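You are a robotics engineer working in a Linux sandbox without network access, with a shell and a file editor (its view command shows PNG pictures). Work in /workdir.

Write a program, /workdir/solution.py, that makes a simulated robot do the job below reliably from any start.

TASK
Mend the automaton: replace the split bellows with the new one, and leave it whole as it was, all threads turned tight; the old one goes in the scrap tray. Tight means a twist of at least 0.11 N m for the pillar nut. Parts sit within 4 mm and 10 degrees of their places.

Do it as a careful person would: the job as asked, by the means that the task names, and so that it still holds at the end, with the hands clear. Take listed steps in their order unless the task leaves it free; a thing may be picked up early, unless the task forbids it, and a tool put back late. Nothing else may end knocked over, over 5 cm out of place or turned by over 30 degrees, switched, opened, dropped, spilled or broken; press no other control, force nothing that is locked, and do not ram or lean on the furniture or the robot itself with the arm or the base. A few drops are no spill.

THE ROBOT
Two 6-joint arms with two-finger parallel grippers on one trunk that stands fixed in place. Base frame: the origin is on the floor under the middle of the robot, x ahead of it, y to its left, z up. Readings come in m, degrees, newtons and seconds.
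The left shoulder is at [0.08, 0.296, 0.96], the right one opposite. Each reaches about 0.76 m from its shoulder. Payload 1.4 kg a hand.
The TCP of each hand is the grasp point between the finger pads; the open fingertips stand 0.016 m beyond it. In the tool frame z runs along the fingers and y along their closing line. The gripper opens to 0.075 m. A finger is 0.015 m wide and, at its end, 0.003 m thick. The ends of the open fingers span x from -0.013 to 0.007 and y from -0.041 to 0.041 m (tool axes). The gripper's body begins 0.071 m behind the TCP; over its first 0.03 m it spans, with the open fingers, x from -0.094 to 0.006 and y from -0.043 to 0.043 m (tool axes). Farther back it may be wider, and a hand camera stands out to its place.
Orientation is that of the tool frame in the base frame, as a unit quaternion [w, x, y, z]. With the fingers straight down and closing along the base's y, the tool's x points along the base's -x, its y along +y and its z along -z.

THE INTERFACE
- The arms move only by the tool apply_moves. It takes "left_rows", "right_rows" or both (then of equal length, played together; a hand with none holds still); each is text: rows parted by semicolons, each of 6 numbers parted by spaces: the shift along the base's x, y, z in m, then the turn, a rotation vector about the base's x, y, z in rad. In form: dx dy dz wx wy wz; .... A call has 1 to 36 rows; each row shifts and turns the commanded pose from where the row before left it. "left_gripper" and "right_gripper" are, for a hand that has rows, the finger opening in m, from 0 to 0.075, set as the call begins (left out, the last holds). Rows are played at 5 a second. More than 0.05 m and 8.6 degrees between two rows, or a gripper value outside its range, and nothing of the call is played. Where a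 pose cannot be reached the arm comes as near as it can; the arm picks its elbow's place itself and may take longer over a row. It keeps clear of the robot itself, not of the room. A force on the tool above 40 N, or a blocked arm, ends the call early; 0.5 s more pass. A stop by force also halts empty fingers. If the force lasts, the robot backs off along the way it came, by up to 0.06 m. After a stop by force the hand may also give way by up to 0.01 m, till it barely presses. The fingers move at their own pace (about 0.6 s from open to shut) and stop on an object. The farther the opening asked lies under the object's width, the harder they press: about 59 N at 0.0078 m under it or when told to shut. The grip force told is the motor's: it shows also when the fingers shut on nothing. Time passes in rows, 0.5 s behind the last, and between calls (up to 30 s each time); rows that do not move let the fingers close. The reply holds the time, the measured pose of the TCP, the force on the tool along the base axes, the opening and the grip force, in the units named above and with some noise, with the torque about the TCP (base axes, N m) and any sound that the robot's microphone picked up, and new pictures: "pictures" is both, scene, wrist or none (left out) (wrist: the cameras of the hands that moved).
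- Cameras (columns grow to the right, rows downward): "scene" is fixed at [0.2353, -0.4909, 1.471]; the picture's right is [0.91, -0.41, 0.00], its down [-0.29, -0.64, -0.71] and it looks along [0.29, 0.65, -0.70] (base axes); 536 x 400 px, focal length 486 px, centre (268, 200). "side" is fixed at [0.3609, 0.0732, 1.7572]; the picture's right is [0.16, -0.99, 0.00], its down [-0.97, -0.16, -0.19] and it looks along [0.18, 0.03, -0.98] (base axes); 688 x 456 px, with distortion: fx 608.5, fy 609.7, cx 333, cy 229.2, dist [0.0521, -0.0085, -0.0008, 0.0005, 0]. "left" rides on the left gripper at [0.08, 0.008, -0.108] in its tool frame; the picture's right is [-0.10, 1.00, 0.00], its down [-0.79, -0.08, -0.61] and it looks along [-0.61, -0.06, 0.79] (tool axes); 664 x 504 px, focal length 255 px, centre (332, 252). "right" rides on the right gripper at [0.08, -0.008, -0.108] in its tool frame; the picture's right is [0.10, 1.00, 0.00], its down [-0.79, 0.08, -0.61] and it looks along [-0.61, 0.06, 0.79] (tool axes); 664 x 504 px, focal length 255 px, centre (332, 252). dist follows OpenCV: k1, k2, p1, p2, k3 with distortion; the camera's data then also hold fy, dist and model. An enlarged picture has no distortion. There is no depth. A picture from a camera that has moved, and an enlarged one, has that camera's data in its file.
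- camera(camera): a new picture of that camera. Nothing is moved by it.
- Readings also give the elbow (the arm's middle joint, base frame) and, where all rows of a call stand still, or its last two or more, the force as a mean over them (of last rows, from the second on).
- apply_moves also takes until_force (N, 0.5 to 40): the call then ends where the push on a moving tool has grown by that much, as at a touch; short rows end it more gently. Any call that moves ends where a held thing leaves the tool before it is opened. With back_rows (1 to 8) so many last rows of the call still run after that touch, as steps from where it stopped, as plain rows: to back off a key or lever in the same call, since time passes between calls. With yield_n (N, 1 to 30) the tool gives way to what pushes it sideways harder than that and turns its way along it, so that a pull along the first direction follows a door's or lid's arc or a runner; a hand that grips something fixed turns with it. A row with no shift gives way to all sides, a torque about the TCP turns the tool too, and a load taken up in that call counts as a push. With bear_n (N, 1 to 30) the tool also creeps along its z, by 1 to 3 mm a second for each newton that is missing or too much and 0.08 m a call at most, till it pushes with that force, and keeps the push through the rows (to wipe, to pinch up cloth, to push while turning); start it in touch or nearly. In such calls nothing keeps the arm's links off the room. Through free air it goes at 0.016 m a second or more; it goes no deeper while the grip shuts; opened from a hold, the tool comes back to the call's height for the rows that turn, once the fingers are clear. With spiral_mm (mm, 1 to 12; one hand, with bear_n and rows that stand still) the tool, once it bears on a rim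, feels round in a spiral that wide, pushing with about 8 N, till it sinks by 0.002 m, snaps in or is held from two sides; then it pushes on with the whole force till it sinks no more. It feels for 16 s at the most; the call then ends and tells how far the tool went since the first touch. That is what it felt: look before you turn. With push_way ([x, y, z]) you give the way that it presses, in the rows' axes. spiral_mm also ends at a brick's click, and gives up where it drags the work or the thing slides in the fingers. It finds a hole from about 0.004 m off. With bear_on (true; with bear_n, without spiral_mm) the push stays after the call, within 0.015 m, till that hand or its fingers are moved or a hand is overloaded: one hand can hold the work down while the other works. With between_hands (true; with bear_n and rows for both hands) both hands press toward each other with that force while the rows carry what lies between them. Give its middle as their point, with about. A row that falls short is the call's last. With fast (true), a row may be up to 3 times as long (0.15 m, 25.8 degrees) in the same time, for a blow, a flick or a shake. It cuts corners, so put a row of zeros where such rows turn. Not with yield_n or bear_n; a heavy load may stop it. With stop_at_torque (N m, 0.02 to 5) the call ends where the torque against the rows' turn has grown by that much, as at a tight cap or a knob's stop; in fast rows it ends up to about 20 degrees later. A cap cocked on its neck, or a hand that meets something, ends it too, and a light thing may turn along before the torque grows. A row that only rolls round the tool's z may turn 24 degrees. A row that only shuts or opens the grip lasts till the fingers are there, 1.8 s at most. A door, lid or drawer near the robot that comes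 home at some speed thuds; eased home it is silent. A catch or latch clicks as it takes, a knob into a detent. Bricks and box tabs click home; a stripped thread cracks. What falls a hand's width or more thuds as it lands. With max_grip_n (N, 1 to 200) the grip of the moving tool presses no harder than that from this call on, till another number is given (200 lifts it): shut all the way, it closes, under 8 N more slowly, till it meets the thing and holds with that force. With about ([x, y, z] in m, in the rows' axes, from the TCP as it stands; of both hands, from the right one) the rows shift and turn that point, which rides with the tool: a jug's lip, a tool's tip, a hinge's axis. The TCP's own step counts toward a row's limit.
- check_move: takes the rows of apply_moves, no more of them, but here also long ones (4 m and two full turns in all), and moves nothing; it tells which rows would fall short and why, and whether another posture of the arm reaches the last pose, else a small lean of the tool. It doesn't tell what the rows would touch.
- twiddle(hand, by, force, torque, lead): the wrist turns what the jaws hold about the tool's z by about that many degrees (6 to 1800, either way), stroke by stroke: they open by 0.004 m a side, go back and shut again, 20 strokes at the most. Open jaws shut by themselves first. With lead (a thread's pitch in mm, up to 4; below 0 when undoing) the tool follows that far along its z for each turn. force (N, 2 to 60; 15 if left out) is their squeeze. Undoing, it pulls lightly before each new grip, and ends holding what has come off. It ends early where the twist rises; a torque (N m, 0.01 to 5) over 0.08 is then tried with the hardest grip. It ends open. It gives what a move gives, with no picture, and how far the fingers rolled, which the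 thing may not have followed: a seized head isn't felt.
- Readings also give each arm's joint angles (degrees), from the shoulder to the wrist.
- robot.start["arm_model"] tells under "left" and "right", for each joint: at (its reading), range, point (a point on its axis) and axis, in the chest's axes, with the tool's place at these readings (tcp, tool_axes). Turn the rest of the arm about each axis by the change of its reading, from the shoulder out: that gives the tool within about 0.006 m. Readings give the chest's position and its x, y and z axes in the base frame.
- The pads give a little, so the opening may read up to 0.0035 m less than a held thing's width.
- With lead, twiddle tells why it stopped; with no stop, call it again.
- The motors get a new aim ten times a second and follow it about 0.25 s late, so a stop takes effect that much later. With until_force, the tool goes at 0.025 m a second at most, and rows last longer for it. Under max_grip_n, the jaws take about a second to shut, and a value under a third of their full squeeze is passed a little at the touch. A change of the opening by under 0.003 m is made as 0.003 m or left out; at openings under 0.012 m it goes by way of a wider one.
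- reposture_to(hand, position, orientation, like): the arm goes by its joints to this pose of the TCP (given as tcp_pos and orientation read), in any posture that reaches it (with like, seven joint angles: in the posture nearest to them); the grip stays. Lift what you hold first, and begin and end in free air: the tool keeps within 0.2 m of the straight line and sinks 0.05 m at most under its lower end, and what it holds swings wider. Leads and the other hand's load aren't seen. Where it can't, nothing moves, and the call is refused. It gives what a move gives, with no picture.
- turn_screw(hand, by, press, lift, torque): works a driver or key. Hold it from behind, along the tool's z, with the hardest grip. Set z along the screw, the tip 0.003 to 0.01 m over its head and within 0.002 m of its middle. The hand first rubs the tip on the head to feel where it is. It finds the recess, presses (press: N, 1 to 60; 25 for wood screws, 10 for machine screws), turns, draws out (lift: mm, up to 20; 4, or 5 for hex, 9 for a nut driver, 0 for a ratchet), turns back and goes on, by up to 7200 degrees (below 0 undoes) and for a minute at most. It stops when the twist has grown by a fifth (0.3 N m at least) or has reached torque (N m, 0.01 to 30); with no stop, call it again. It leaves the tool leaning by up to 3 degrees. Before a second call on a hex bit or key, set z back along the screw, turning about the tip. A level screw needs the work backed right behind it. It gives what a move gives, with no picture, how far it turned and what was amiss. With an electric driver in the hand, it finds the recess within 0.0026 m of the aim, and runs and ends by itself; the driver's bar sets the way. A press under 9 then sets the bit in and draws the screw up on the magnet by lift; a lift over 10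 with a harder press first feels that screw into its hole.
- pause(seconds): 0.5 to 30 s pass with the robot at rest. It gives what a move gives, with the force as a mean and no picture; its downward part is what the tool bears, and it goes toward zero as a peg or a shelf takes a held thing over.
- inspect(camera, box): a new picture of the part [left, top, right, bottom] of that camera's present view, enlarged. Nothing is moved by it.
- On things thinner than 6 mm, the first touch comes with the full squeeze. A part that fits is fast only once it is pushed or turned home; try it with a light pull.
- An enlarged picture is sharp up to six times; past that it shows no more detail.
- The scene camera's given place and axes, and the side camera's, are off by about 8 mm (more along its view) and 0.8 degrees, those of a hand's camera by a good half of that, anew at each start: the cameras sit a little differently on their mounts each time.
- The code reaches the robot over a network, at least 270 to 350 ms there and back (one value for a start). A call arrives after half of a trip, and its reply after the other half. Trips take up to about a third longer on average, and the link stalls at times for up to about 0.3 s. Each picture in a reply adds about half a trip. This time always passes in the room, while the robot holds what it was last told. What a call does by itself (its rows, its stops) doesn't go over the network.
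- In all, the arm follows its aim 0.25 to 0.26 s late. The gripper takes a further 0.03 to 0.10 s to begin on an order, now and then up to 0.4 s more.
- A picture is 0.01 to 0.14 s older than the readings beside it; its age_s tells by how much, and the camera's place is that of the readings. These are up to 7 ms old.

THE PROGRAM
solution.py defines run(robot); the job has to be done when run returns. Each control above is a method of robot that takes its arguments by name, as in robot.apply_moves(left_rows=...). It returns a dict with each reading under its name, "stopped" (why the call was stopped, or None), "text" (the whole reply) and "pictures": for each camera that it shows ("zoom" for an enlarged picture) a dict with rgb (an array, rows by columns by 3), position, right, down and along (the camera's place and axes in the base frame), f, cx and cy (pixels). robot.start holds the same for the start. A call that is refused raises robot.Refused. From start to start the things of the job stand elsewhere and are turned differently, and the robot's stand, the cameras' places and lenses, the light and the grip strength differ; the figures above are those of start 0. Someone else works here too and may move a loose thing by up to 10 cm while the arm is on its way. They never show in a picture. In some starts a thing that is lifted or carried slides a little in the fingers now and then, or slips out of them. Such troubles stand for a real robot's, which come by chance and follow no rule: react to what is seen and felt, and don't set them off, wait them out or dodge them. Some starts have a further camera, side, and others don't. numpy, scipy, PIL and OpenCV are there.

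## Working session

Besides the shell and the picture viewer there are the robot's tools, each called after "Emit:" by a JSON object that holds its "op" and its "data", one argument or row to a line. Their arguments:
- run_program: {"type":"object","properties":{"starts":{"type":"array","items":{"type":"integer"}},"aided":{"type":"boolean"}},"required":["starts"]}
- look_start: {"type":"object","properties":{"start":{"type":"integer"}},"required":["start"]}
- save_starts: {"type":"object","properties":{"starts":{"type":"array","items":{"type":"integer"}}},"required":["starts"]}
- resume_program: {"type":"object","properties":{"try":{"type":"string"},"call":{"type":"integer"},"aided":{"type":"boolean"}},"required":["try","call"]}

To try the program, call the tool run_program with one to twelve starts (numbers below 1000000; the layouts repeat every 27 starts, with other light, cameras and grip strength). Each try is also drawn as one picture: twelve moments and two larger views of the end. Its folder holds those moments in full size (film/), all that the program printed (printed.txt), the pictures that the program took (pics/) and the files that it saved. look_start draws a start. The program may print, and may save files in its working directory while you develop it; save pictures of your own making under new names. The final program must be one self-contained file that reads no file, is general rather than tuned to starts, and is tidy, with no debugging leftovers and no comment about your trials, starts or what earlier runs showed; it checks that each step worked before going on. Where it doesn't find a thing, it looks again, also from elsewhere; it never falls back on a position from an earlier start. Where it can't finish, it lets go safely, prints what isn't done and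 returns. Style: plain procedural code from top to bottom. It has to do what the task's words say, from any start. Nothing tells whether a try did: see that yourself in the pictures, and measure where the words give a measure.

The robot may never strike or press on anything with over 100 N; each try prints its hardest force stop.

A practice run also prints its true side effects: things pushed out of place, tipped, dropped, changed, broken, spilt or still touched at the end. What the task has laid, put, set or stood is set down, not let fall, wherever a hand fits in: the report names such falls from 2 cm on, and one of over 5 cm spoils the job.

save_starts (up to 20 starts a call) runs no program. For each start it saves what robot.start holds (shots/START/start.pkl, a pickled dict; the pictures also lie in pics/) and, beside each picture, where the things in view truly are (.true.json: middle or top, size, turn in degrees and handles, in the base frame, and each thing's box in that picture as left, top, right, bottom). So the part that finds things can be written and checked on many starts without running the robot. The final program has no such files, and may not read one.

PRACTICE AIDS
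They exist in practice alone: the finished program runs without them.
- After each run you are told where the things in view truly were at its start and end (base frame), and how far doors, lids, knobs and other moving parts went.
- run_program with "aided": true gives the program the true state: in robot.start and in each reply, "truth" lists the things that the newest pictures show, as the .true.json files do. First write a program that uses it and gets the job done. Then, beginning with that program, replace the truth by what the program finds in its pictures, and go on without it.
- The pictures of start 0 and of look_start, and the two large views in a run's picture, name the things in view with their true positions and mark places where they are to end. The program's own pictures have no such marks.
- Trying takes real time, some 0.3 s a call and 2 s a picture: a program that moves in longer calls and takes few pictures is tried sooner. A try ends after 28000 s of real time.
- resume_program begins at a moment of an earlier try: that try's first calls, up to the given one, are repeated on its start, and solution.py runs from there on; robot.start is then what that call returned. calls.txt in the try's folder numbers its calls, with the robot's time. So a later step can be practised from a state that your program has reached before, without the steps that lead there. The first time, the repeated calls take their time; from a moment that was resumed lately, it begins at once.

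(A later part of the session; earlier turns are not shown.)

```bash
cd /workdir && cat > dev/lg.py <<'E'
"""lg.py RUN from_regex [n] [skip_regex]: compact log view"""
import sys,re
L=open(sys.argv[1]+'/log.txt').read().split('\n'); n=int(sys.argv[3]) if len(sys.argv)>3 else 60
i=next(k for k,l in enumerate(L) if re.search(sys.argv[2],l)); out=0
for l in L[i:]:
    if len(sys.argv)>4 and re.search(sys.argv[4],l): continue
    l=re.sub(r'np.float64|[\'",]','',l); l=re.sub(r'\s+',' ',l); l=re.sub(r'\[ ','[',l); l=re.sub(r'\. |\.\]',lambda m:m.group(0)[1],l); l=l.replace(' reach 0 ',' ').replace('look ','').replace('0.','.') if 0 else l.replace(' reach 0 ',' ').replace('look ','')
    print(l[:210]); out+=1
    if out>=n: break
E
python3 dev/lg.py runs/014_start1 "lay_aside right" 200 "bed q" | sed -n '8,34p'; echo; python3 dev/lg.py runs/014_start1 "screw_on left" 130 "bed q"
```

```text
 rise 3.25 (thought 3.13)
 TR [(pillar nu [0.344 0.167 0.747] -106.0 0) (pillar nu [0.429 -0.022 0.814] -57.0 0) (movement [0.428 0.04 0.779] -90.0 0)]
 #54 l right nut q 0.98 [-0.2 0.1 0.4 -0.3 -0.1 0 ]
 rise 5.42 (thought 5.00)
 TR [(pillar nu [0.344 0.167 0.747] -106.0 0) (pillar nu [0.428 -0.022 0.816] -43.0 0) (movement [0.428 0.039 0.779] -90.0 0)]
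 lift t 485.8 pinch [-1.7 -62.5 86.3] yaw 21 lag [1.7 0.4 3.1] F [-0.8 -0.2 -1.6] Tz -0.05 gap 0.0226 thing [-0.9 -62.1 73.2 0.3 0.3 0.3] 
 lift t 487.9 pinch [-1.3 -61.7 94.9] yaw 21 lag [2.1 -0.3 6.4] F [-0.9 0.0 -0.4] Tz 0.06 gap 0.0226 thing [-0.5 -61.2 81.9 0.6 0.6 0.1] 
 lift t 489.8 pinch [-1.2 -60.9 106.2] yaw 21 lag [2.5 -1.9 6.6] F [-0.1 0.4 -0.9] Tz -0.01 gap 0.0226 thing [-0.3 -60.5 93.1 0.4 -0.2 0.1] 
STOP stopped in row 4 (left hand): the held thing left the tool; the commanded pose is now the measured one []
 lift t 491.8 pinch [0.2 -63.6 117.7] yaw 20 lag [0 0 0] F [-0.3 0.1 0.1] Tz -0.02 gap 0.0 thing [1.2 -63.4 104.7 -0.3 -0.5 -0.3] 
MISHAP the right nut has slipped out of the fingers
 TR [(pillar nu [0.344 0.167 0.747] -106.0 0) (pillar nu [0.428 -0.022 0.816] -43.0 0) (movement [0.428 0.039 0.779] -90.0 0)]
 #56 l right nut q 0.00 [0 0 0 -0 0 0]
 #57 l right nut q 0.00 reach 0.02 [0 0 0 -0 0 0]
 comb 0.25 [514.25 -66.53 -150 ]
 #60 l right nut q 0.97 reach 0.015 [-0.4 1.2 2.1 0.3 -1.9 -1.1]
FOUND right nut [506.12 -66.34 736.29 0 -0 -151.15]
===== lay_aside right nut 500.3
CHECKPOINT 2 call 228 wall 726
===== lay_aside plate 500.3
 round t 522.6 pinch [-0.4 49.7 66.6] yaw -90 lag [-0.2 2 -2.5] F [-0.4 0.8 0.5] Tz 0.03 gap 0.0622 thing [0 -0 60.6 -0 0 0 ] 
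 closed t 524.4 pinch [-0.4 49.6 66.2] yaw -90 lag [-0.2 2.1 -2.1] F [-2.1 0.5 0.3] Tz -0.04 gap 0.0451 thing [0 -0 60.6 -0 0 0 ] 
 lift t 526.1 pinch [-0.3 49.9 67.1] yaw -90 lag [-0.1 1.9 5 ] F [-1.0 -1.1 -2.6] Tz -0.01 gap 0.0451 thing [-0.3 0.4 61.3 0.3 -0.1 -0.1] 
 lift t 528.2 pinch [-0.2 50.7 77.9] yaw -90 lag [-0.4 0.8 9.3] F [1.8 -1.3 -3.8] Tz -0.03 gap 0.0451 thing [-0.3 1.2 71.8 0.6 0.2 -0.1] 
 lift t 530.4 pinch [-5.5 52.8 89 ] yaw -90 lag [4.5 -2.3 10.5] F [1.6 0.2 -2.7] Tz -0.02 gap 0.0451 thing [-5.7 3.3 82.7 0.8 1.1 -0.1] 
 lift t 532.3 pinch [-2.9 53.1 97.3] yaw -90 lag [6.8 -5.8 11.3] F [-0.5 -0.1 -2.6] Tz 0.02 gap 0.0451 thing [-2.8 3.6 91.1 0.8 0.8 0.2] 
SPOT [-120.14 4.83 -0 -0 -0 0.19]

===== screw_on left nut 787.0
 #120 l left nut q 0.99 [-0.1 3.2 -0 1.2 1.5 1.6]
 #121 l left nut q 0.98 [-3 2.1 -1.2 -0.2 -0 -3.8]
 #122 l left nut q 0.98 [-0.8 -1.3 -0.5 -0.6 -0.7 -0.2]
 round t 807.8 pinch [-87.1 128.1 12.8] yaw -20 lag [-0.3 1.4 -1.1] F [1.8 -1.9 -1.5] Tz 0.04 gap 0.0322 thing [-86.7 127.7 0.9 -0 -0 -4.5] 
 closed t 809.5 pinch [-87.2 127.4 12.3] yaw -19 lag [-0.2 2.1 -0.6] F [0.7 0.0 0.6] Tz -0.02 gap 0.0241 thing [-86.7 127.7 0.9 -0 -0 -4.5] 
 lift t 811.4 pinch [-89.7 129.6 17.2] yaw -19 lag [2.1 -0.1 2.5] F [-2.3 0.8 0.2] Tz 0.02 gap 0.0241 thing [-89.5 129.5 5.8 0.3 0.8 -4.4] 
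 lift t 813.3 pinch [-86.5 126.8 27.8] yaw -19 lag [1.4 0.4 3 ] F [-0.7 0.3 -2.0] Tz -0.01 gap 0.0241 thing [-86.2 126.7 16.4 -0.2 0.1 -4.4] 
 lift t 815.2 pinch [-86.7 126.9 36.8] yaw -20 lag [0.9 0.9 2.5] F [0.8 -0.2 -1.1] Tz 0.01 gap 0.0241 thing [-86.3 126.7 25.4 -0.2 -0.2 -4.7] 
 lift t 816.8 pinch [-89 128.3 44.1] yaw -19 lag [2.7 0 2.6] F [0.6 -1.0 -1.6] Tz 0.02 gap 0.0241 thing [-88.7 128.2 32.8 0.3 0.2 -4.5] 
 #124 l left nut q 0.98 [0.3 -0.1 -0.3 -0.5 -1.3 -0.1]
 TR [(pillar nu [0.43 0.101 0.854] -113.0 1) (pillar nu [0.518 -0.057 0.747] -119.0 0) (movement [0.428 0.039 0.779] -90.0 0)]
 #126 l left nut q 0.91 [0 -0 -0 -0 -0.3 -0.1]
 TR [(pillar nu [0.43 0.099 0.835] -114.0 2) (pillar nu [0.518 -0.057 0.747] -119.0 0) (movement [0.428 0.039 0.779] -90.0 0)]
 aim t 826.5 pinch [-0.3 61.1 97 ] yaw -30 lag [-0.3 2.4 -0.8] F [0.7 0.1 0.4] Tz -0.01 gap 0.0237 thing [0.1 60.9 85.3 0 -0.3 -15 ] 
 aim t 828.5 pinch [-1.6 60.8 95.2] yaw -30 lag [0.5 2.3 -0.3] F [-1.2 -0.7 0.4] Tz 0.05 gap 0.0237 thing [-1.2 60.6 83.6 -0.1 0.2 -15 ] 
 aim t 830.5 pinch [-1.4 60.9 95.1] yaw -30 lag [0.8 3 -1 ] F [-0.6 0.8 1.0] Tz 0.03 gap 0.0237 thing [-1 60.7 83.4 -0.2 -0 -15 ] 
 aim t 832.4 pinch [-0.8 62.4 94.4] yaw -30 lag [0.9 2 -0.9] F [-0.7 0.2 0.8] Tz 0.01 gap 0.0237 thing [-0.4 62.2 82.7 -0.1 0 -15 ] 
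 sink t 834.3 pinch [0.8 62.4 91.5] yaw -30 lag [-0.5 2 -0 ] F [-6.4 3.8 -0.9] Tz 0.04 gap 0.0237 thing [1.2 62.2 79.8 0.1 -0.2 -15 ] 
 sink t 835.4 pinch [0.6 61.5 91.2] yaw -30 lag [-0.7 2.9 -1.7] F [0.4 0.8 0.0] Tz -0.03 gap 0.0237 thing [1 61.3 79.5 0.1 -0.4 -15.1] 
 sink t 836.5 pinch [0.6 61.7 90.2] yaw -30 lag [-1.1 2.9 -2.7] F [0.0 0.1 1.4] Tz 0.02 gap 0.0237 thing [1.1 61.5 78.5 0 -0.5 -15.1] 
 sink t 837.6 pinch [0.8 62.1 90.1] yaw -30 lag [-1.6 2.6 -4.6] F [-4.0 1.6 0.0] Tz 0.01 gap 0.0237 thing [1.2 62 78.4 0 -0.3 -15 ] 
 sink t 838.7 pinch [0.8 62 90 ] yaw -30 lag [-2.1 2.9 -6.5] F [-0.5 -0.2 2.3] Tz 0.0 gap 0.0237 thing [1.2 61.8 78.3 0.1 -0.3 -15.1] 
 wiggle t 842.4 pinch [0.7 61.5 90.2] yaw -30 lag [-2.1 3.4 -6.7] F [1.1 -0.9 3.7] Tz 0.01 gap 0.0237 thing [1.2 61.2 78.5 -0.2 -0.2 -15.2] 
 wiggle t 846.1 pinch [1.4 62.3 89.9] yaw -30 lag [-2.8 2.5 -6.4] F [-3.4 1.6 2.7] Tz -0.04 gap 0.0237 thing [1.8 62 78.2 -0.2 -0.1 -15.4] 
 wiggle t 849.7 pinch [1.6 61.7 90.1] yaw -30 lag [-3 3.1 -6.6] F [2.8 -1.2 3.7] Tz -0.01 gap 0.0237 thing [2 61.5 78.4 -0.2 -0.2 -15.4] 
 wiggle t 853.4 pinch [1.3 60.2 89.9] yaw -30 lag [-2.6 4.7 -6.5] F [-3.4 2.7 3.1] Tz -0.09 gap 0.0237 thing [1.8 60 78.3 -0.2 -0.7 -15.6] 
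MISHAP the left nut wont go into its place
 TR [(pillar nu [0.429 0.101 0.83] -114.0 2) (pillar nu [0.518 -0.057 0.747] -119.0 0) (movement [0.428 0.039 0.779] -90.0 0)]
===== screw_on left nut 857.9
 #133 l left nut q 0.98 [0.2 -0.1 -0.1 -0.1 -0 -0.1]
 TR [(pillar nu [0.431 0.1 0.856] -114.0 2) (pillar nu [0.518 -0.057 0.747] -119.0 0) (movement [0.428 0.039 0.779] -90.0 0)]
 #135 l left nut q 0.91 [-0.1 0.1 0.1 0 -0.1 -0.1]
 TR [(pillar nu [0.43 0.099 0.837] -114.0 2) (pillar nu [0.518 -0.057 0.747] -119.0 0) (movement [0.428 0.039 0.779] -90.0 0)]
 aim t 867.2 pinch [-1 62.2 94.4] yaw -30 lag [-0.6 1.3 1 ] F [1.4 -1.4 -0.2] Tz -0.01 gap 0.0237 thing [-0.5 62 82.6 0.1 -0 -15.1] 
 sink t 869.1 pinch [-0 61.5 94.1] yaw -30 lag [-1.3 2 -0.7] F [1.1 -1.1 0.3] Tz 0.01 gap 0.0237 thing [0.5 61.3 82.3 -0.1 -0.4 -15.1] 
 sink t 870.2 pinch [-1.1 61.7 91.8] yaw -30 lag [-0.4 2.1 -0.4] F [1.7 -0.9 0.4] Tz -0.04 gap 0.0237 thing [-0.6 61.5 80.1 0 -0.3 -15.1] 
 sink t 871.3 pinch [-0.8 62.3 90.2] yaw -30 lag [-0.3 1.7 -0.8] F [-3.2 1.9 0.8] Tz 0.02 gap 0.0237 thing [-0.4 62.1 78.5 0 -0.2 -15 ] 
 sink t 872.4 pinch [0.1 61.4 89.7] yaw -30 lag [-1.1 2.5 -2.3] F [-0.3 -0.3 1.0] Tz -0.01 gap 0.0237 thing [0.6 61.1 78 -0.1 -0.5 -15 ] 
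 sink t 873.4 pinch [0.3 61.5 89.8] yaw -30 lag [-1.4 2.8 -4.4] F [5.4 -2.5 0.9] Tz 0.0 gap 0.0237 thing [0.7 61.2 78.1 0 -0.3 -15 ] 
 wiggle t 877.1 pinch [0.9 61.9 89.4] yaw -30 lag [-2.1 2.4 -4 ] F [1.3 -0.6 2.0] Tz -0.02 gap 0.0237 thing [1.3 61.7 77.6 0.1 -0.1 -15.5] 
 wiggle t 880.8 pinch [1 61.7 89.4] yaw -30 lag [-2.2 2.5 -4 ] F [2.3 -0.5 3.1] Tz -0.03 gap 0.0237 thing [1.4 61.5 77.6 -0.1 -0 -15.5] 
 wiggle t 884.7 pinch [1.7 60.2 89.8] yaw -30 lag [-2.8 4.1 -4.4] F [7.5 -3.3 1.4] Tz -0.04 gap 0.0237 thing [2.2 60 78 0.1 -0.5 -15.5] 
 wiggle t 888.4 pinch [2.3 60.4 89.5] yaw -30 lag [-3.4 3.8 -4.1] F [-2.3 0.7 1.7] Tz -0.05 gap 0.0237 thing [2.8 60.1 77.8 -0.2 -0.6 -15.4] 
MISHAP the left nut wont go into its place
 TR [(pillar nu [0.428 0.101 0.83] -114.0 2) (pillar nu [0.518 -0.057 0.747] -119.0 0) (movement [0.428 0.039 0.779] -90.0 0)]
===== screw_on left nut 892.8
 #139 l left nut q 0.98 [0.1 -0.1 -0.1 -0.1 0.1 0 ]
 TR [(pillar nu [0.43 0.1 0.854] -114.0 2) (pillar nu [0.518 -0.057 0.747] -119.0 0) (movement [0.428 0.039 0.779] -90.0 0)]
 #141 l left nut q 0.92 [-0.1 0.1 0.1 0.1 -0.1 -0 ]
 TR [(pillar nu [0.43 0.1 0.835] -114.0 2) (pillar nu [0.518 -0.057 0.747] -119.0 0) (movement [0.428 0.039 0.779] -90.0 0)]
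 aim t 902.2 pinch [-0.7 62.2 95 ] yaw -30 lag [-0.9 0.4 1.3] F [0.6 -1.0 0.3] Tz 0.02 gap 0.0237 thing [-0.3 62 83.3 -0 -0.1 -15.1] 
 sink t 904.1 pinch [-0.5 61.6 93.6] yaw -30 lag [-0.9 1 0.7] F [-0.4 0.6 0.1] Tz -0.05 gap 0.0237 thing [-0.1 61.4 81.9 -0 -0.1 -15.1] 
 sink t 905.2 pinch [-0.2 61.9 92 ] yaw -30 lag [-1.2 0.9 0.3] F [-0.4 -0.1 0.5] Tz 0.01 gap 0.0237 thing [0.2 61.7 80.3 -0.1 -0.2 -15.1] 
 sink t 906.3 pinch [-0.9 60.9 90.5] yaw -30 lag [-0.5 2.1 -0.3] F [-6.4 4.1 -0.8] Tz -0.09 gap 0.0237 thing [-0.5 60.8 78.8 0.2 -0.1 -15 ] 
 sink t 907.4 pinch [-0.4 62.3 89.5] yaw -29 lag [-0.8 1.2 -1.2] F [-1.4 -0.1 1.0] Tz 0.02 gap 0.0237 thing [0 62.2 77.8 0.1 -0.1 -14.8] 
 sink t 908.5 pinch [-0.5 62.6 88.5] yaw -29 lag [-0.7 0.8 -2.2] F [1.4 -0.3 1.8] Tz 0.04 gap 0.0237 thing [-0.1 62.4 76.8 0.1 -0.1 -14.6] 
 sink t 909.7 pinch [-0.9 62.2 85.7] yaw -29 lag [-0.2 1.1 -1.4] F [-0.5 -0.1 1.0] Tz 0.02 gap 0.0237 thing [-0.5 62 74 0.2 0 -14.8] 
 sink t 910.7 pinch [-1.5 62.6 82.3] yaw -30 lag [0.5 0.7 0 ] F [-2.2 0.5 -0.6] Tz 0.04 gap 0.0237 thing [-1.3 62.4 70.6 0 0.5 -15.1] 
 sink t 911.8 pinch [-1.4 62.4 80.8] yaw -30 lag [0.8 0.6 -0.5] F [2.1 -1.0 2.0] Tz -0.02 gap 0.0237 thing [-1.1 62.3 69.1 0 0.4 -15.3] 
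 sink t 913.0 pinch [-1.3 62.5 80.8] yaw -30 lag [1.1 0.4 -2.5] F [5.0 -2.4 2.0] Tz -0.04 gap 0.0237 thing [-1 62.4 69.1 -0 0.3 -15.2] 
 sink t 914.1 pinch [-1.6 62.2 80.4] yaw -30 lag [1.7 0.7 -4.1] F [-1.8 1.3 2.8] Tz -0.05 gap 0.0237 thing [-1.3 62 68.7 0 0.3 -15.3] 
 open t 916.3 pinch [-1.4 61.5 80.5] yaw -30 lag [-0.2 0.6 -1.1] F [-1.6 0.9 0.3] Tz 0.01 gap 0.0318 thing [-1.9 61.1 69.3 0 0.4 -15.4] 
 round t 947.3 pinch [-0.2 61.8 81.7] yaw 54 lag [-0.9 3.7 0.2] F [-0.4 1.3 0.8] Tz 0.01 gap 0.0318 thing [0 62 69.3 -0 0 0 ] 
 #153 l left nut q 0.99 [-0.5 -0.4 0.5 0.6 -0.8 -0.1]
 rise 5.51 (thought 5.00)
 TR [(pillar nu [0.428 0.101 0.816] -113.0 0) (pillar nu [0.518 -0.057 0.747] -119.0 0) (movement [0.428 0.039 0.779] -90.0 0)]
 cw t 960.1 pinch [-2.3 62.7 80.6] yaw -56 lag [2.3 -0.6 0.2] F [-1.0 0.4 -0.5] Tz 0.13 gap 0.0229 thing [0 62 68.8 -0 0 0 ] 
 cw t 967.9 pinch [-0.9 61.7 79.5] yaw -56 lag [0.9 0.3 1.1] F [2.7 -2.8 0.8] Tz 0.08 gap 0.0241 thing [0 62 68.6 -0 0 0 ] 
 cw t 974.7 pinch [-1.6 62.9 80.2] yaw -56 lag [1.6 -0.8 0.1] F [-7.2 4.1 1.5] Tz 0.09 gap 0.0229 thing [0 62 68.3 -0 0 0 ] 
 cw t 981.8 pinch [-1.7 61.8 79.5] yaw -56 lag [1.7 0.3 0.6] F [-4.1 1.6 0.0] Tz 0.08 gap 0.0241 thing [0 62 68.1 -0 0 0 ] 
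 cw t 988.9 pinch [-1.5 62.8 79.9] yaw -56 lag [1.5 -0.7 -0.1] F [-1.8 0.6 1.1] Tz 0.01 gap 0.0233 thing [0 62 67.8 -0 0 0 ] 
 cw t 996.3 pinch [-1.2 61.6 78.7] yaw -56 lag [1.2 0.6 0.9] F [-1.8 1.0 1.8] Tz 0.07 gap 0.0237 thing [0 62 67.6 -0 0 0 ] 
 cw t 1003.3 pinch [-0.7 63 78.8] yaw -56 lag [0.7 -0.9 0.6] F [3.7 -2.9 1.2] Tz 0.09 gap 0.0241 thing [0 62 67.3 -0 0 0 ] 
 cw t 1010.4 pinch [-1 63.2 78.9] yaw -56 lag [1 -1.1 0.2] F [1.1 -1.3 3.4] Tz 0.07 gap 0.0229 thing [0 62 67.1 -0 0 0 ] 
 cw t 1017.0 pinch [-2.2 62.3 79.1] yaw -56 lag [2.2 -0.1 -0.2] F [6.1 -4.3 1.0] Tz 0.09 gap 0.0244 thing [0 62 66.9 -0 0 0 ] 
 #155 l left nut q 1.00 [-0 0.1 -0.6 0 0.1 0 ]
 rise 2.76 (thought 3.31)
 TR [(pillar nu [0.428 0.101 0.814] -8.0 0) (pillar nu [0.518 -0.057 0.747] -119.0 0) (movement [0.428 0.039 0.779] -90.0 0)]
 cw t 1025.4 pinch [-1.9 63 78.5] yaw -56 lag [1.9 -1 -0.5] F [-6.3 2.6 0.1] Tz 0.09 gap 0.0229 thing [0 62 66.1 -0 0 0 ] 
 cw t 1032.3 pinch [-1.7 62 77.9] yaw -56 lag [1.8 0.2 -0.1] F [4.5 -2.7 1.4] Tz 0.08 gap 0.0241 thing [0 62 65.8 -0 0 0 ] 
 cw t 1039.7 pinch [-0.9 62 77 ] yaw -56 lag [0.9 0.1 0.5] F [5.8 -3.7 1.0] Tz 0.11 gap 0.0233 thing [0 62 65.6 -0 0 0 ] 
 cw t 1046.8 pinch [-1.6 63.1 76.8] yaw -55 lag [1.6 -1 0.5] F [-8.5 2.5 -0.3] Tz 0.12 gap 0.0237 thing [0 62 65.3 -0 0 0 ] 
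 cw t 1054.0 pinch [-1.8 62.8 76.9] yaw -56 lag [1.8 -0.7 0.1] F [0.2 0.3 2.2] Tz 0.09 gap 0.0241 thing [0 62 65.1 -0 0 0 ] 
 cw t 1060.8 pinch [-1.4 63 75.1] yaw -56 lag [1.4 -0.8 1.7] F [-4.5 2.4 0.5] Tz 0.12 gap 0.0229 thing [0 62 64.8 -0 0 0 ] 
 cw t 1068.0 pinch [-2.2 62.3 75.8] yaw -56 lag [2.2 -0.2 0.8] F [-5.6 2.9 0.0] Tz 0.11 gap 0.0241 thing [0 62 64.6 -0 0 0 ] 
 cw t 1075.5 pinch [-1.7 61.5 75.4] yaw -56 lag [1.7 0.6 0.9] F [1.2 0.4 0.5] Tz 0.07 gap 0.0229 thing [0 62 64.3 -0 0 0 ] 
 cw t 1082.7 pinch [-1.9 63.6 74.7] yaw -55 lag [1.9 -1.4 1.6] F [1.3 -1.4 3.0] Tz 0.11 gap 0.0241 thing [0 62 64.3 -0 0 0 ] 
 #157 l left nut q 1.00 [-0.3 -0.1 0.3 -0.2 -0.1 -0.1]
 rise 0.86 (thought 0.56)
 TR [(pillar nu [0.429 0.101 0.812] 87.0 0) (pillar nu [0.518 -0.057 0.747] -119.0 0) (movement [0.428 0.039 0.779] -90.0 0)]
 cw t 1091.3 pinch [-2.7 62.3 75.2] yaw -56 lag [2.7 -0.1 1.1] F [6.4 -2.5 0.6] Tz 0.07 gap 0.0237 thing [0 62 64.3 -0 0 0 ] 
 cw t 1098.3 pinch [-0.9 62.5 75.4] yaw -55 lag [0.9 -0.4 0.9] F [-5.7 2.8 1.5] Tz 0.2 gap 0.0229 thing [0 62 64.3 -0 0 0 ] 
STOP stopped in row 7 (left hand): the torque grew by the amount asked; the commanded pose is now the measured one []
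 cw t 1104.0 pinch [-1.8 61.8 73.9] yaw 20 lag [0 0 0] F [0.8 0.3 -0.1] Tz -0.06 gap 0.0229 thing [0 62 64.3 -0 0 0 ] 
 #159 l left nut q 1.00 [0 0.1 0 -0.2 -0.1 0.1]
 rise 0.14 (thought 0.12)
 TR [(pillar nu [0.429 0.101 0.811] -137.0 0) (pillar nu [0.518 -0.057 0.747] -119.0 0) (movement [0.428 0.039 0.779] -90.0 0)]
 tight t 1110.5 pinch [-0.7 60.9 77.5] yaw 53 lag [0.7 1.1 -1.2] F [1.2 -1.6 1.3] Tz 0.25 gap 0.0237 thing [0 62 64.3 -0 0 0 ] 
 tight t 1111.9 pinch [-0.6 61 77.3] yaw 49 lag [0.6 0.9 -1 ] F [-0.7 -0.2 0.1] Tz 0.25 gap 0.0237 thing [0 62 64.3 -0 0 0 ] 
 tight t 1113.4 pinch [-0.8 60.3 77.6] yaw 46 lag [0.8 1.7 -1.2] F [4.8 -3.2 1.6] Tz 0.18 gap 0.0241 thing [0 62 64.3 -0 0 0 ] 
 tight t 1114.9 pinch [-0 61.6 77.4] yaw 43 lag [0 0.4 -1.1] F [1.1 -1.5 0.8] Tz 0.24 gap 0.0241 thing [0 62 64.3 -0 0 0 ] 
 tight t 1116.4 pinch [0.2 61.9 77.2] yaw 40 lag [-0.3 0 -0.9] F [0.3 0.0 0.4] Tz 0.23 gap 0.0241 thing [0 62 64.3 -0 0 0 ] 
 tight t 1117.8 pinch [0.3 61.8 77.1] yaw 37 lag [-0.2 0.2 -0.7] F [0.1 0.4 0.3] Tz 0.16 gap 0.0241 thing [0 62 64.3 -0 0 0 ] 
 tight t 1119.3 pinch [0.6 61.6 77.1] yaw 34 lag [-0.6 0.4 -0.8] F [1.9 -0.9 0.2] Tz 0.14 gap 0.0237 thing [0 62 64.3 -0 0 0 ] 
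 tight t 1120.8 pinch [0.8 61.7 77.1] yaw 31 lag [-0.8 0.2 -0.8] F [0.3 0.2 0.2] Tz 0.07 gap 0.0237 thing [0 62 64.3 -0 0 0 ] 
 tight t 1122.2 pinch [1.1 62.2 76.9] yaw 28 lag [-1.1 -0.1 -0.5] F [1.0 -0.8 -0.2] Tz 0.07 gap 0.0233 thing [0 62 64.3 -0 0 0 ] 
 tight t 1123.7 pinch [1.3 62.6 76.7] yaw 24 lag [-1.3 -0.5 -0.4] F [1.4 -1.6 0.7] Tz -0.04 gap 0.0229 thing [0 62 64.3 -0 0 0 ] 
 tight t 1125.2 pinch [1.6 62.3 76.9] yaw 21 lag [-1.6 -0.2 -0.6] F [-0.7 1.4 -0.7] Tz 0.03 gap 0.0226 thing [0 62 64.3 -0 0 0 ] 
 tight t 1127.2 pinch [1.8 62.3 76.7] yaw 19 lag [-1.8 -0.1 -0.4] F [-2.0 1.1 0.3] Tz 0.18 gap 0.0222 thing [0 62 64.3 -0 0 0 ] 
 tight t 1128.7 pinch [1.9 61.7 76.8] yaw 17 lag [-1.8 0.5 -0.4] F [1.5 -0.9 1.6] Tz 0.3 gap 0.0222 thing [0 62 64.3 -0 0 0 ] 
 tight t 1130.1 pinch [2.1 61.8 76.8] yaw 14 lag [-2.1 0.4 -0.5] F [1.4 -0.6 0.5] Tz 0.32 gap 0.0222 thing [0 62 64.3 -0 0 0 ] 
 #162 l left nut q 0.87 [-1.5 0.1 1.6 -0.8 0.9 0.8]
 TR [(pillar nu [0.429 0.101 0.811] -143.0 0) (pillar nu [0.518 -0.057 0.747] -119.0 0) (movement [0.428 0.039 0.779] -91.0 0)]
CHECKPOINT 7 call 603 wall 1647
===== screw_on right nut 1133.4
MISHAP the hand cant get at the right nut
 TR [(pillar nu [0.429 0.101 0.811] -143.0 0) (pillar nu [0.518 -0.057 0.747] -119.0 0) (movement [0.428 0.039 0.779] -91.0 0)]
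 #164 l right nut q 0.13 [-0.5 0 -0.2 -0.6 0 -2.5]
 #165 l right nut q 0.98 reach 0.02 [8.2 3.3 6.8 -1.1 -1.5 -0.3]
===== screw_on right nut 1140.4
MISHAP the hand cant get at the right nut
 TR [(pillar nu [0.429 0.101 0.811] -143.0 0) (pillar nu [0.518 -0.057 0.747] -119.0 0) (movement [0.428 0.039 0.779] -91.0 0)]
 #167 l right nut q 0.16 [2.1 -1.7 -2.3 0.7 0.4 6.3]
 #168 l right nut q 0.97 reach 0.02 [4 -3.4 5.6 -1 -1.5 -0.4]
===== screw_on right nut 1147.2
MISHAP the hand cant get at the right nut
 TR [(pillar nu [0.429 0.101 0.811] -143.0 0) (pillar nu [0.518 -0.057 0.747] -119.0 0) (movement [0.428 0.039 0.779] -91.0 0)]
 #170 l right nut q 0.12 [1.9 -2.2 -2.1 -0.6 0.2 0 ]
 #171 l right nut q 0.98 reach 0.02 [6 -3.7 5.3 -0.2 -0.5 -1 ]
```

```bash
cd /workdir && wc -l src/*.py dev/*.py && cat src/a_geometry.py src/b_models.py
```

```text
   140 src/a_geometry.py
   113 src/b_models.py
   213 src/c_vision.py
   151 src/d_arm.py
   131 src/e_sight.py
   415 src/f_moves.py
   187 src/g_job.py
   146 dev/arm0.py
    55 dev/base0.py
    16 dev/e1.py
    24 dev/e2.py
    30 dev/e3.py
    61 dev/e4.py
    40 dev/e5.py
    56 dev/e6.py
    76 dev/e7.py
    16 dev/e8.py
    16 dev/geo0.py
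    58 dev/hooks.py
    40 dev/kin.py
     9 dev/lg.py
    27 dev/lib4.py
    43 dev/lib6.py
    12 dev/mk.py
    19 dev/mont.py
    36 dev/q.py
    17 dev/t_col.py
    27 dev/t_comb.py
    26 dev/t_plan.py
    19 dev/tune.py
   138 dev/vis0.py
  2357 total
"""Mend the singing-bird automaton by changing its bellows.

Poses are 4 x 4 matrices; lengths are in metres and angles, unless they are
rotation vectors, in degrees. Every thing is a set of convex solids whose edges
are fitted to the pictures of the hand cameras.
"""
import cv2
import numpy as np
from scipy.spatial import ConvexHull
from scipy.spatial.transform import Rotation


class Mishap(Exception):
    """A step did not go as it should."""


# ---------------------------------------------------------------- poses

def frame(position=(0, 0, 0), turn=(0, 0, 0)):
    pose = np.eye(4)
    pose[:3, :3] = Rotation.from_rotvec(turn).as_matrix()
    pose[:3, 3] = position
    return pose


def from_axes(position, axes):
    return frame(position, Rotation.from_matrix(np.transpose(axes)).as_rotvec())


def upright(position, yaw=0):
    return frame(position, (0, 0, np.radians(yaw)))


def inv(pose):
    return np.linalg.inv(pose)


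def apply(pose, points):
    return np.asarray(points) @ pose[:3, :3].T + pose[:3, 3]


def turn_of(pose):
    return Rotation.from_matrix(pose[:3, :3]).as_rotvec()


def yaw_of(pose):
    return np.degrees(np.arctan2(-pose[0, 1], pose[1, 1]))


def difference(start, end):
    """The shift and the turn, in base axes, that lead from one pose to another."""
    return np.r_[end[:3, 3] - start[:3, 3], turn_of(end @ inv(start))]


def changed(pose, change):
    result = frame(turn=change[3:]) @ pose
    result[:3, 3] = pose[:3, 3] + change[:3]
    return result


def raised(pose, height):
    return frame((0, 0, height)) @ pose


def levelled(pose, pivot):
    """A pose turned upright about a point."""
    return frame(pivot, np.cross(pose[:3, 2], (0, 0, 1))) @ frame(-pivot) @ pose


def norm(vectors):
    return np.linalg.norm(vectors, axis=-1)


# ---------------------------------------------------------------- solids

def solid(points, colour):
    """A convex body. With no colour it only hides what lies behind it."""
    points = np.array(points, float)
    hull = ConvexHull(points)
    normals = hull.equations[:, :3]
    edges = np.array([(i, j, *np.delete(corners, k))
                      for i, corners in enumerate(hull.simplices)
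                      for k, j in enumerate(hull.neighbors[i])
                      if j > i and normals[i] @ normals[j] < .9999])
    planes = np.unique(hull.equations.round(7), axis=0)
    top, side = colour or np.full((2, 3), np.nan)
    return dict(planes=planes, ends=points[edges[:, 2:]], normals=normals[edges[:, :2]],
                colours=np.where(planes[:, 2:3] > .7, top, side), fitted=colour is not None)


def corners(half_x, half_y, heights, at=(0, 0)):
    return np.array([(at[0] + a * half_x, at[1] + b * half_y, z)
                     for a in (-1, 1) for b in (-1, 1) for z in heights])


def box(half_x, half_y, heights, colour, at=(0, 0)):
    return solid(corners(half_x, half_y, heights, at), colour)


def rod(radius, heights, colour, at=(0, 0)):
    return solid([(at[0] + radius * np.cos(a), at[1] + radius * np.sin(a), z)
                  for a in np.arange(32) * np.pi / 16 for z in heights], colour)


def rounded_box(half_x, half_y, height, radius, colour):
    angles = np.radians([0, 30, 60, 90])
    ways = np.array([(np.cos(a) * np.cos(b), np.sin(a) * np.cos(b), np.sin(b))
                     for a in angles for b in angles])
    octant = np.array([half_x, half_y, height / 2]) - radius + radius * ways
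    signs = corners(1, 1, (-1, 1))
    return solid(np.vstack([octant * sign for sign in signs]) + (0, 0, height / 2), colour)


def placed(solids, pose):
    result = []
    for body in solids:
        normals = body['planes'][:, :3] @ pose[:3, :3].T
        planes = np.c_[normals, body['planes'][:, 3] - normals @ pose[:3, 3]]
        result.append(dict(body, planes=planes, ends=apply(pose, body['ends']),
                           normals=body['normals'] @ pose[:3, :3].T))
    return result


def points_of(solids):
    return np.vstack([body['ends'].reshape(-1, 3) for body in solids])


def edge_points(solids, grid):
    ends = np.vstack([body['ends'] for body in solids])
    shares = np.linspace(0, 1, 25)[:, None, None]
    points = (ends[:, 0] + shares * (ends[:, 1] - ends[:, 0])).reshape(-1, 3)
    return points[np.unique(np.round(points / grid) @ (1, 1e4, 1e8), return_index=True)[1]]


def distance_to(solids, points):
    """Roughly how far each point lies outside the nearest of the solids."""
    return np.min([(points @ body['planes'][:, :3].T + body['planes'][:, 3]).max(1)
                   for body in solids], axis=0)


# ---------------------------------------------------------------- the things

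# Colours of top and side faces: log red/green, log green/blue, log brightness.
TABLE = (-.05, -.05, .3)
WOOD = ((.32, .2, -.35), (.25, .1, -.5))
BRASS = ((.35, .87, .1), (.43, 1.05, -.2))
LABEL = ((.25, .54, -.18),) * 2
STEEL = ((.15, .2, .2), (.18, .27, 0))
PINE = ((.36, .55, .4), (.38, .55, .05))
PIPE = ((.35, .87, -.1), (.5, .95, -.25))
NEW_FOLDS = ((.11, .22, .35),) * 2
OLD_FOLDS = ((.29, .26, -.85),) * 2
TIN = ((.1, .14, .1),) * 2
HOLE = ((.09, .11, -.7),) * 2

# Places in the bed's frame: its origin is on the table, x away from the label.
PILLAR_Y = .062
FLOOR_Z = .024
PLATE_Z = .0606
NUT_Z = .0643
STUD_TOP_Z = .078
BOSS_Y = .012
BELLOWS_Y = -.036
PITCH = .0008
THREAD = .005

# How each kind of part is held, and how high over its seat it meets its guide.
NUT = dict(pinch=(0, 0, .012), width=.025, opening=.032, force=30, weight=0, entry=.0137,
           yaws=range(0, 360, 15), tilts=(15, 20, 25, 30))
PLATE = dict(pinch=(0, .05, .006), width=.046, opening=.062, force=200, weight=3, entry=.0174,
             yaws=(-90,), tilts=(30, 35, 40))
BELLOWS = dict(pinch=(0, 0, .0435), width=.0064, opening=.022, force=200, weight=0, entry=.007,
               yaws=range(0, 360, 15), tilts=(20, 25, 30, 35, 40, 45))


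def bed_solids():
    solids = [rounded_box(.055, .085, .021, .005, WOOD),
              box(.045, .075, (.021, FLOOR_Z), BRASS),
              box(.0002, .0352, (.0039, .0166), LABEL, (-.055, 0)),
              box(.0255, .0205, (FLOOR_Z, .031), None, (0, BELLOWS_Y))]
    for radius, at in ((.025, (.008, .03)), (.012, (-.011, -.002))):
        solids += [rod(radius, (FLOOR_Z, .031), None, at), rod(.007, (.031, .045), None, at),
                   rod(.0025, (.045, .06), None, at)]
    for y in (-PILLAR_Y, PILLAR_Y):
        solids += [rod(.0038, (FLOOR_Z, PLATE_Z), BRASS, (0, y)),
                   rod(.0024, (PLATE_Z, STUD_TOP_Z), STEEL, (0, y))]
    return solids


def plate_solids():
    return [box(.023, .0724, (0, .0037), BRASS),
            rod(.0101, (.0037, .0174), BRASS, (0, BOSS_Y))]


def finch_solids():
    balls = ((-.0155, .059, .0085), (-.003, .043, .012), (.026, .022, .003), (0, .021, .005))
    ways = np.vstack([np.eye(3), -np.eye(3), corners(1, 1, (-1, 1)) / np.sqrt(3)])
    return [solid(np.vstack([(x, BOSS_Y, z) + (radius + .002) * ways for x, z, radius in balls]), None)]


def nut_solids():
    return [rod(.0126, (.0057, .0149), BRASS), rod(.0067, (0, .0057), BRASS)]


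def bellows_solids(folds):
    return [box(.022, .017, (0, .0045), PINE), box(.0215, .0165, (.0045, .027), folds),
            box(.022, .017, (.027, .034), PINE), rod(.0032, (.034, .051), PIPE)]


def tray_solids():
    return [box(.065, .05, (0, .022), TIN)]


def hand_solids(gap):
    """The two fingers, the gripper's body and the camera, in the tool's frame."""
    sections = [(.0165, -.007, .0033), (-.002, -.026, .007), (-.08, -.105, .029)]
    fingers = [solid([(x, side * (gap / 2 + y), z) for z, back, thickness in sections[k:k + 2]
                      for x, y in ((.007, -.0005), (.007, thickness), (back, -.0005), (back, .6 * thickness))], None)
               for side in (-1, 1) for k in (0, 1)]
    return fingers + [box(.06, .06, (-.13, -.064), None, (-.045, 0)),
                      box(.06, .035, (-.18, -.09), None, (.06, 0))]


def add_thing(job, name, solids, pose, parent=None, **traits):
    """A thing rides on its parent, another thing or a hand; with none it is on the table."""
    job['things'][name] = dict(name=name, solids=solids, pose=pose, parent=parent, **traits)
    return job['things'][name]


def where(thing):
    return thing['pose'] if thing['parent'] is None else where(thing['parent']) @ thing['pose']


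def put(thing, pose, parent=None):
    thing.update(parent=parent, pose=pose if parent is None else inv(where(parent)) @ pose)


def rides_on(thing, other):
    return thing is other or (thing['parent'] is not None and rides_on(thing['parent'], other))


def solids_of(things, view):
    return [body for thing in things for body in placed(thing['solids'], inv(view) @ where(thing))]


def with_riders(job, thing):
    return [other for other in job['things'].values() if rides_on(other, thing)]


def all_but(job, thing):
    return [other for other in job['things'].values() if not rides_on(other, thing)]
```

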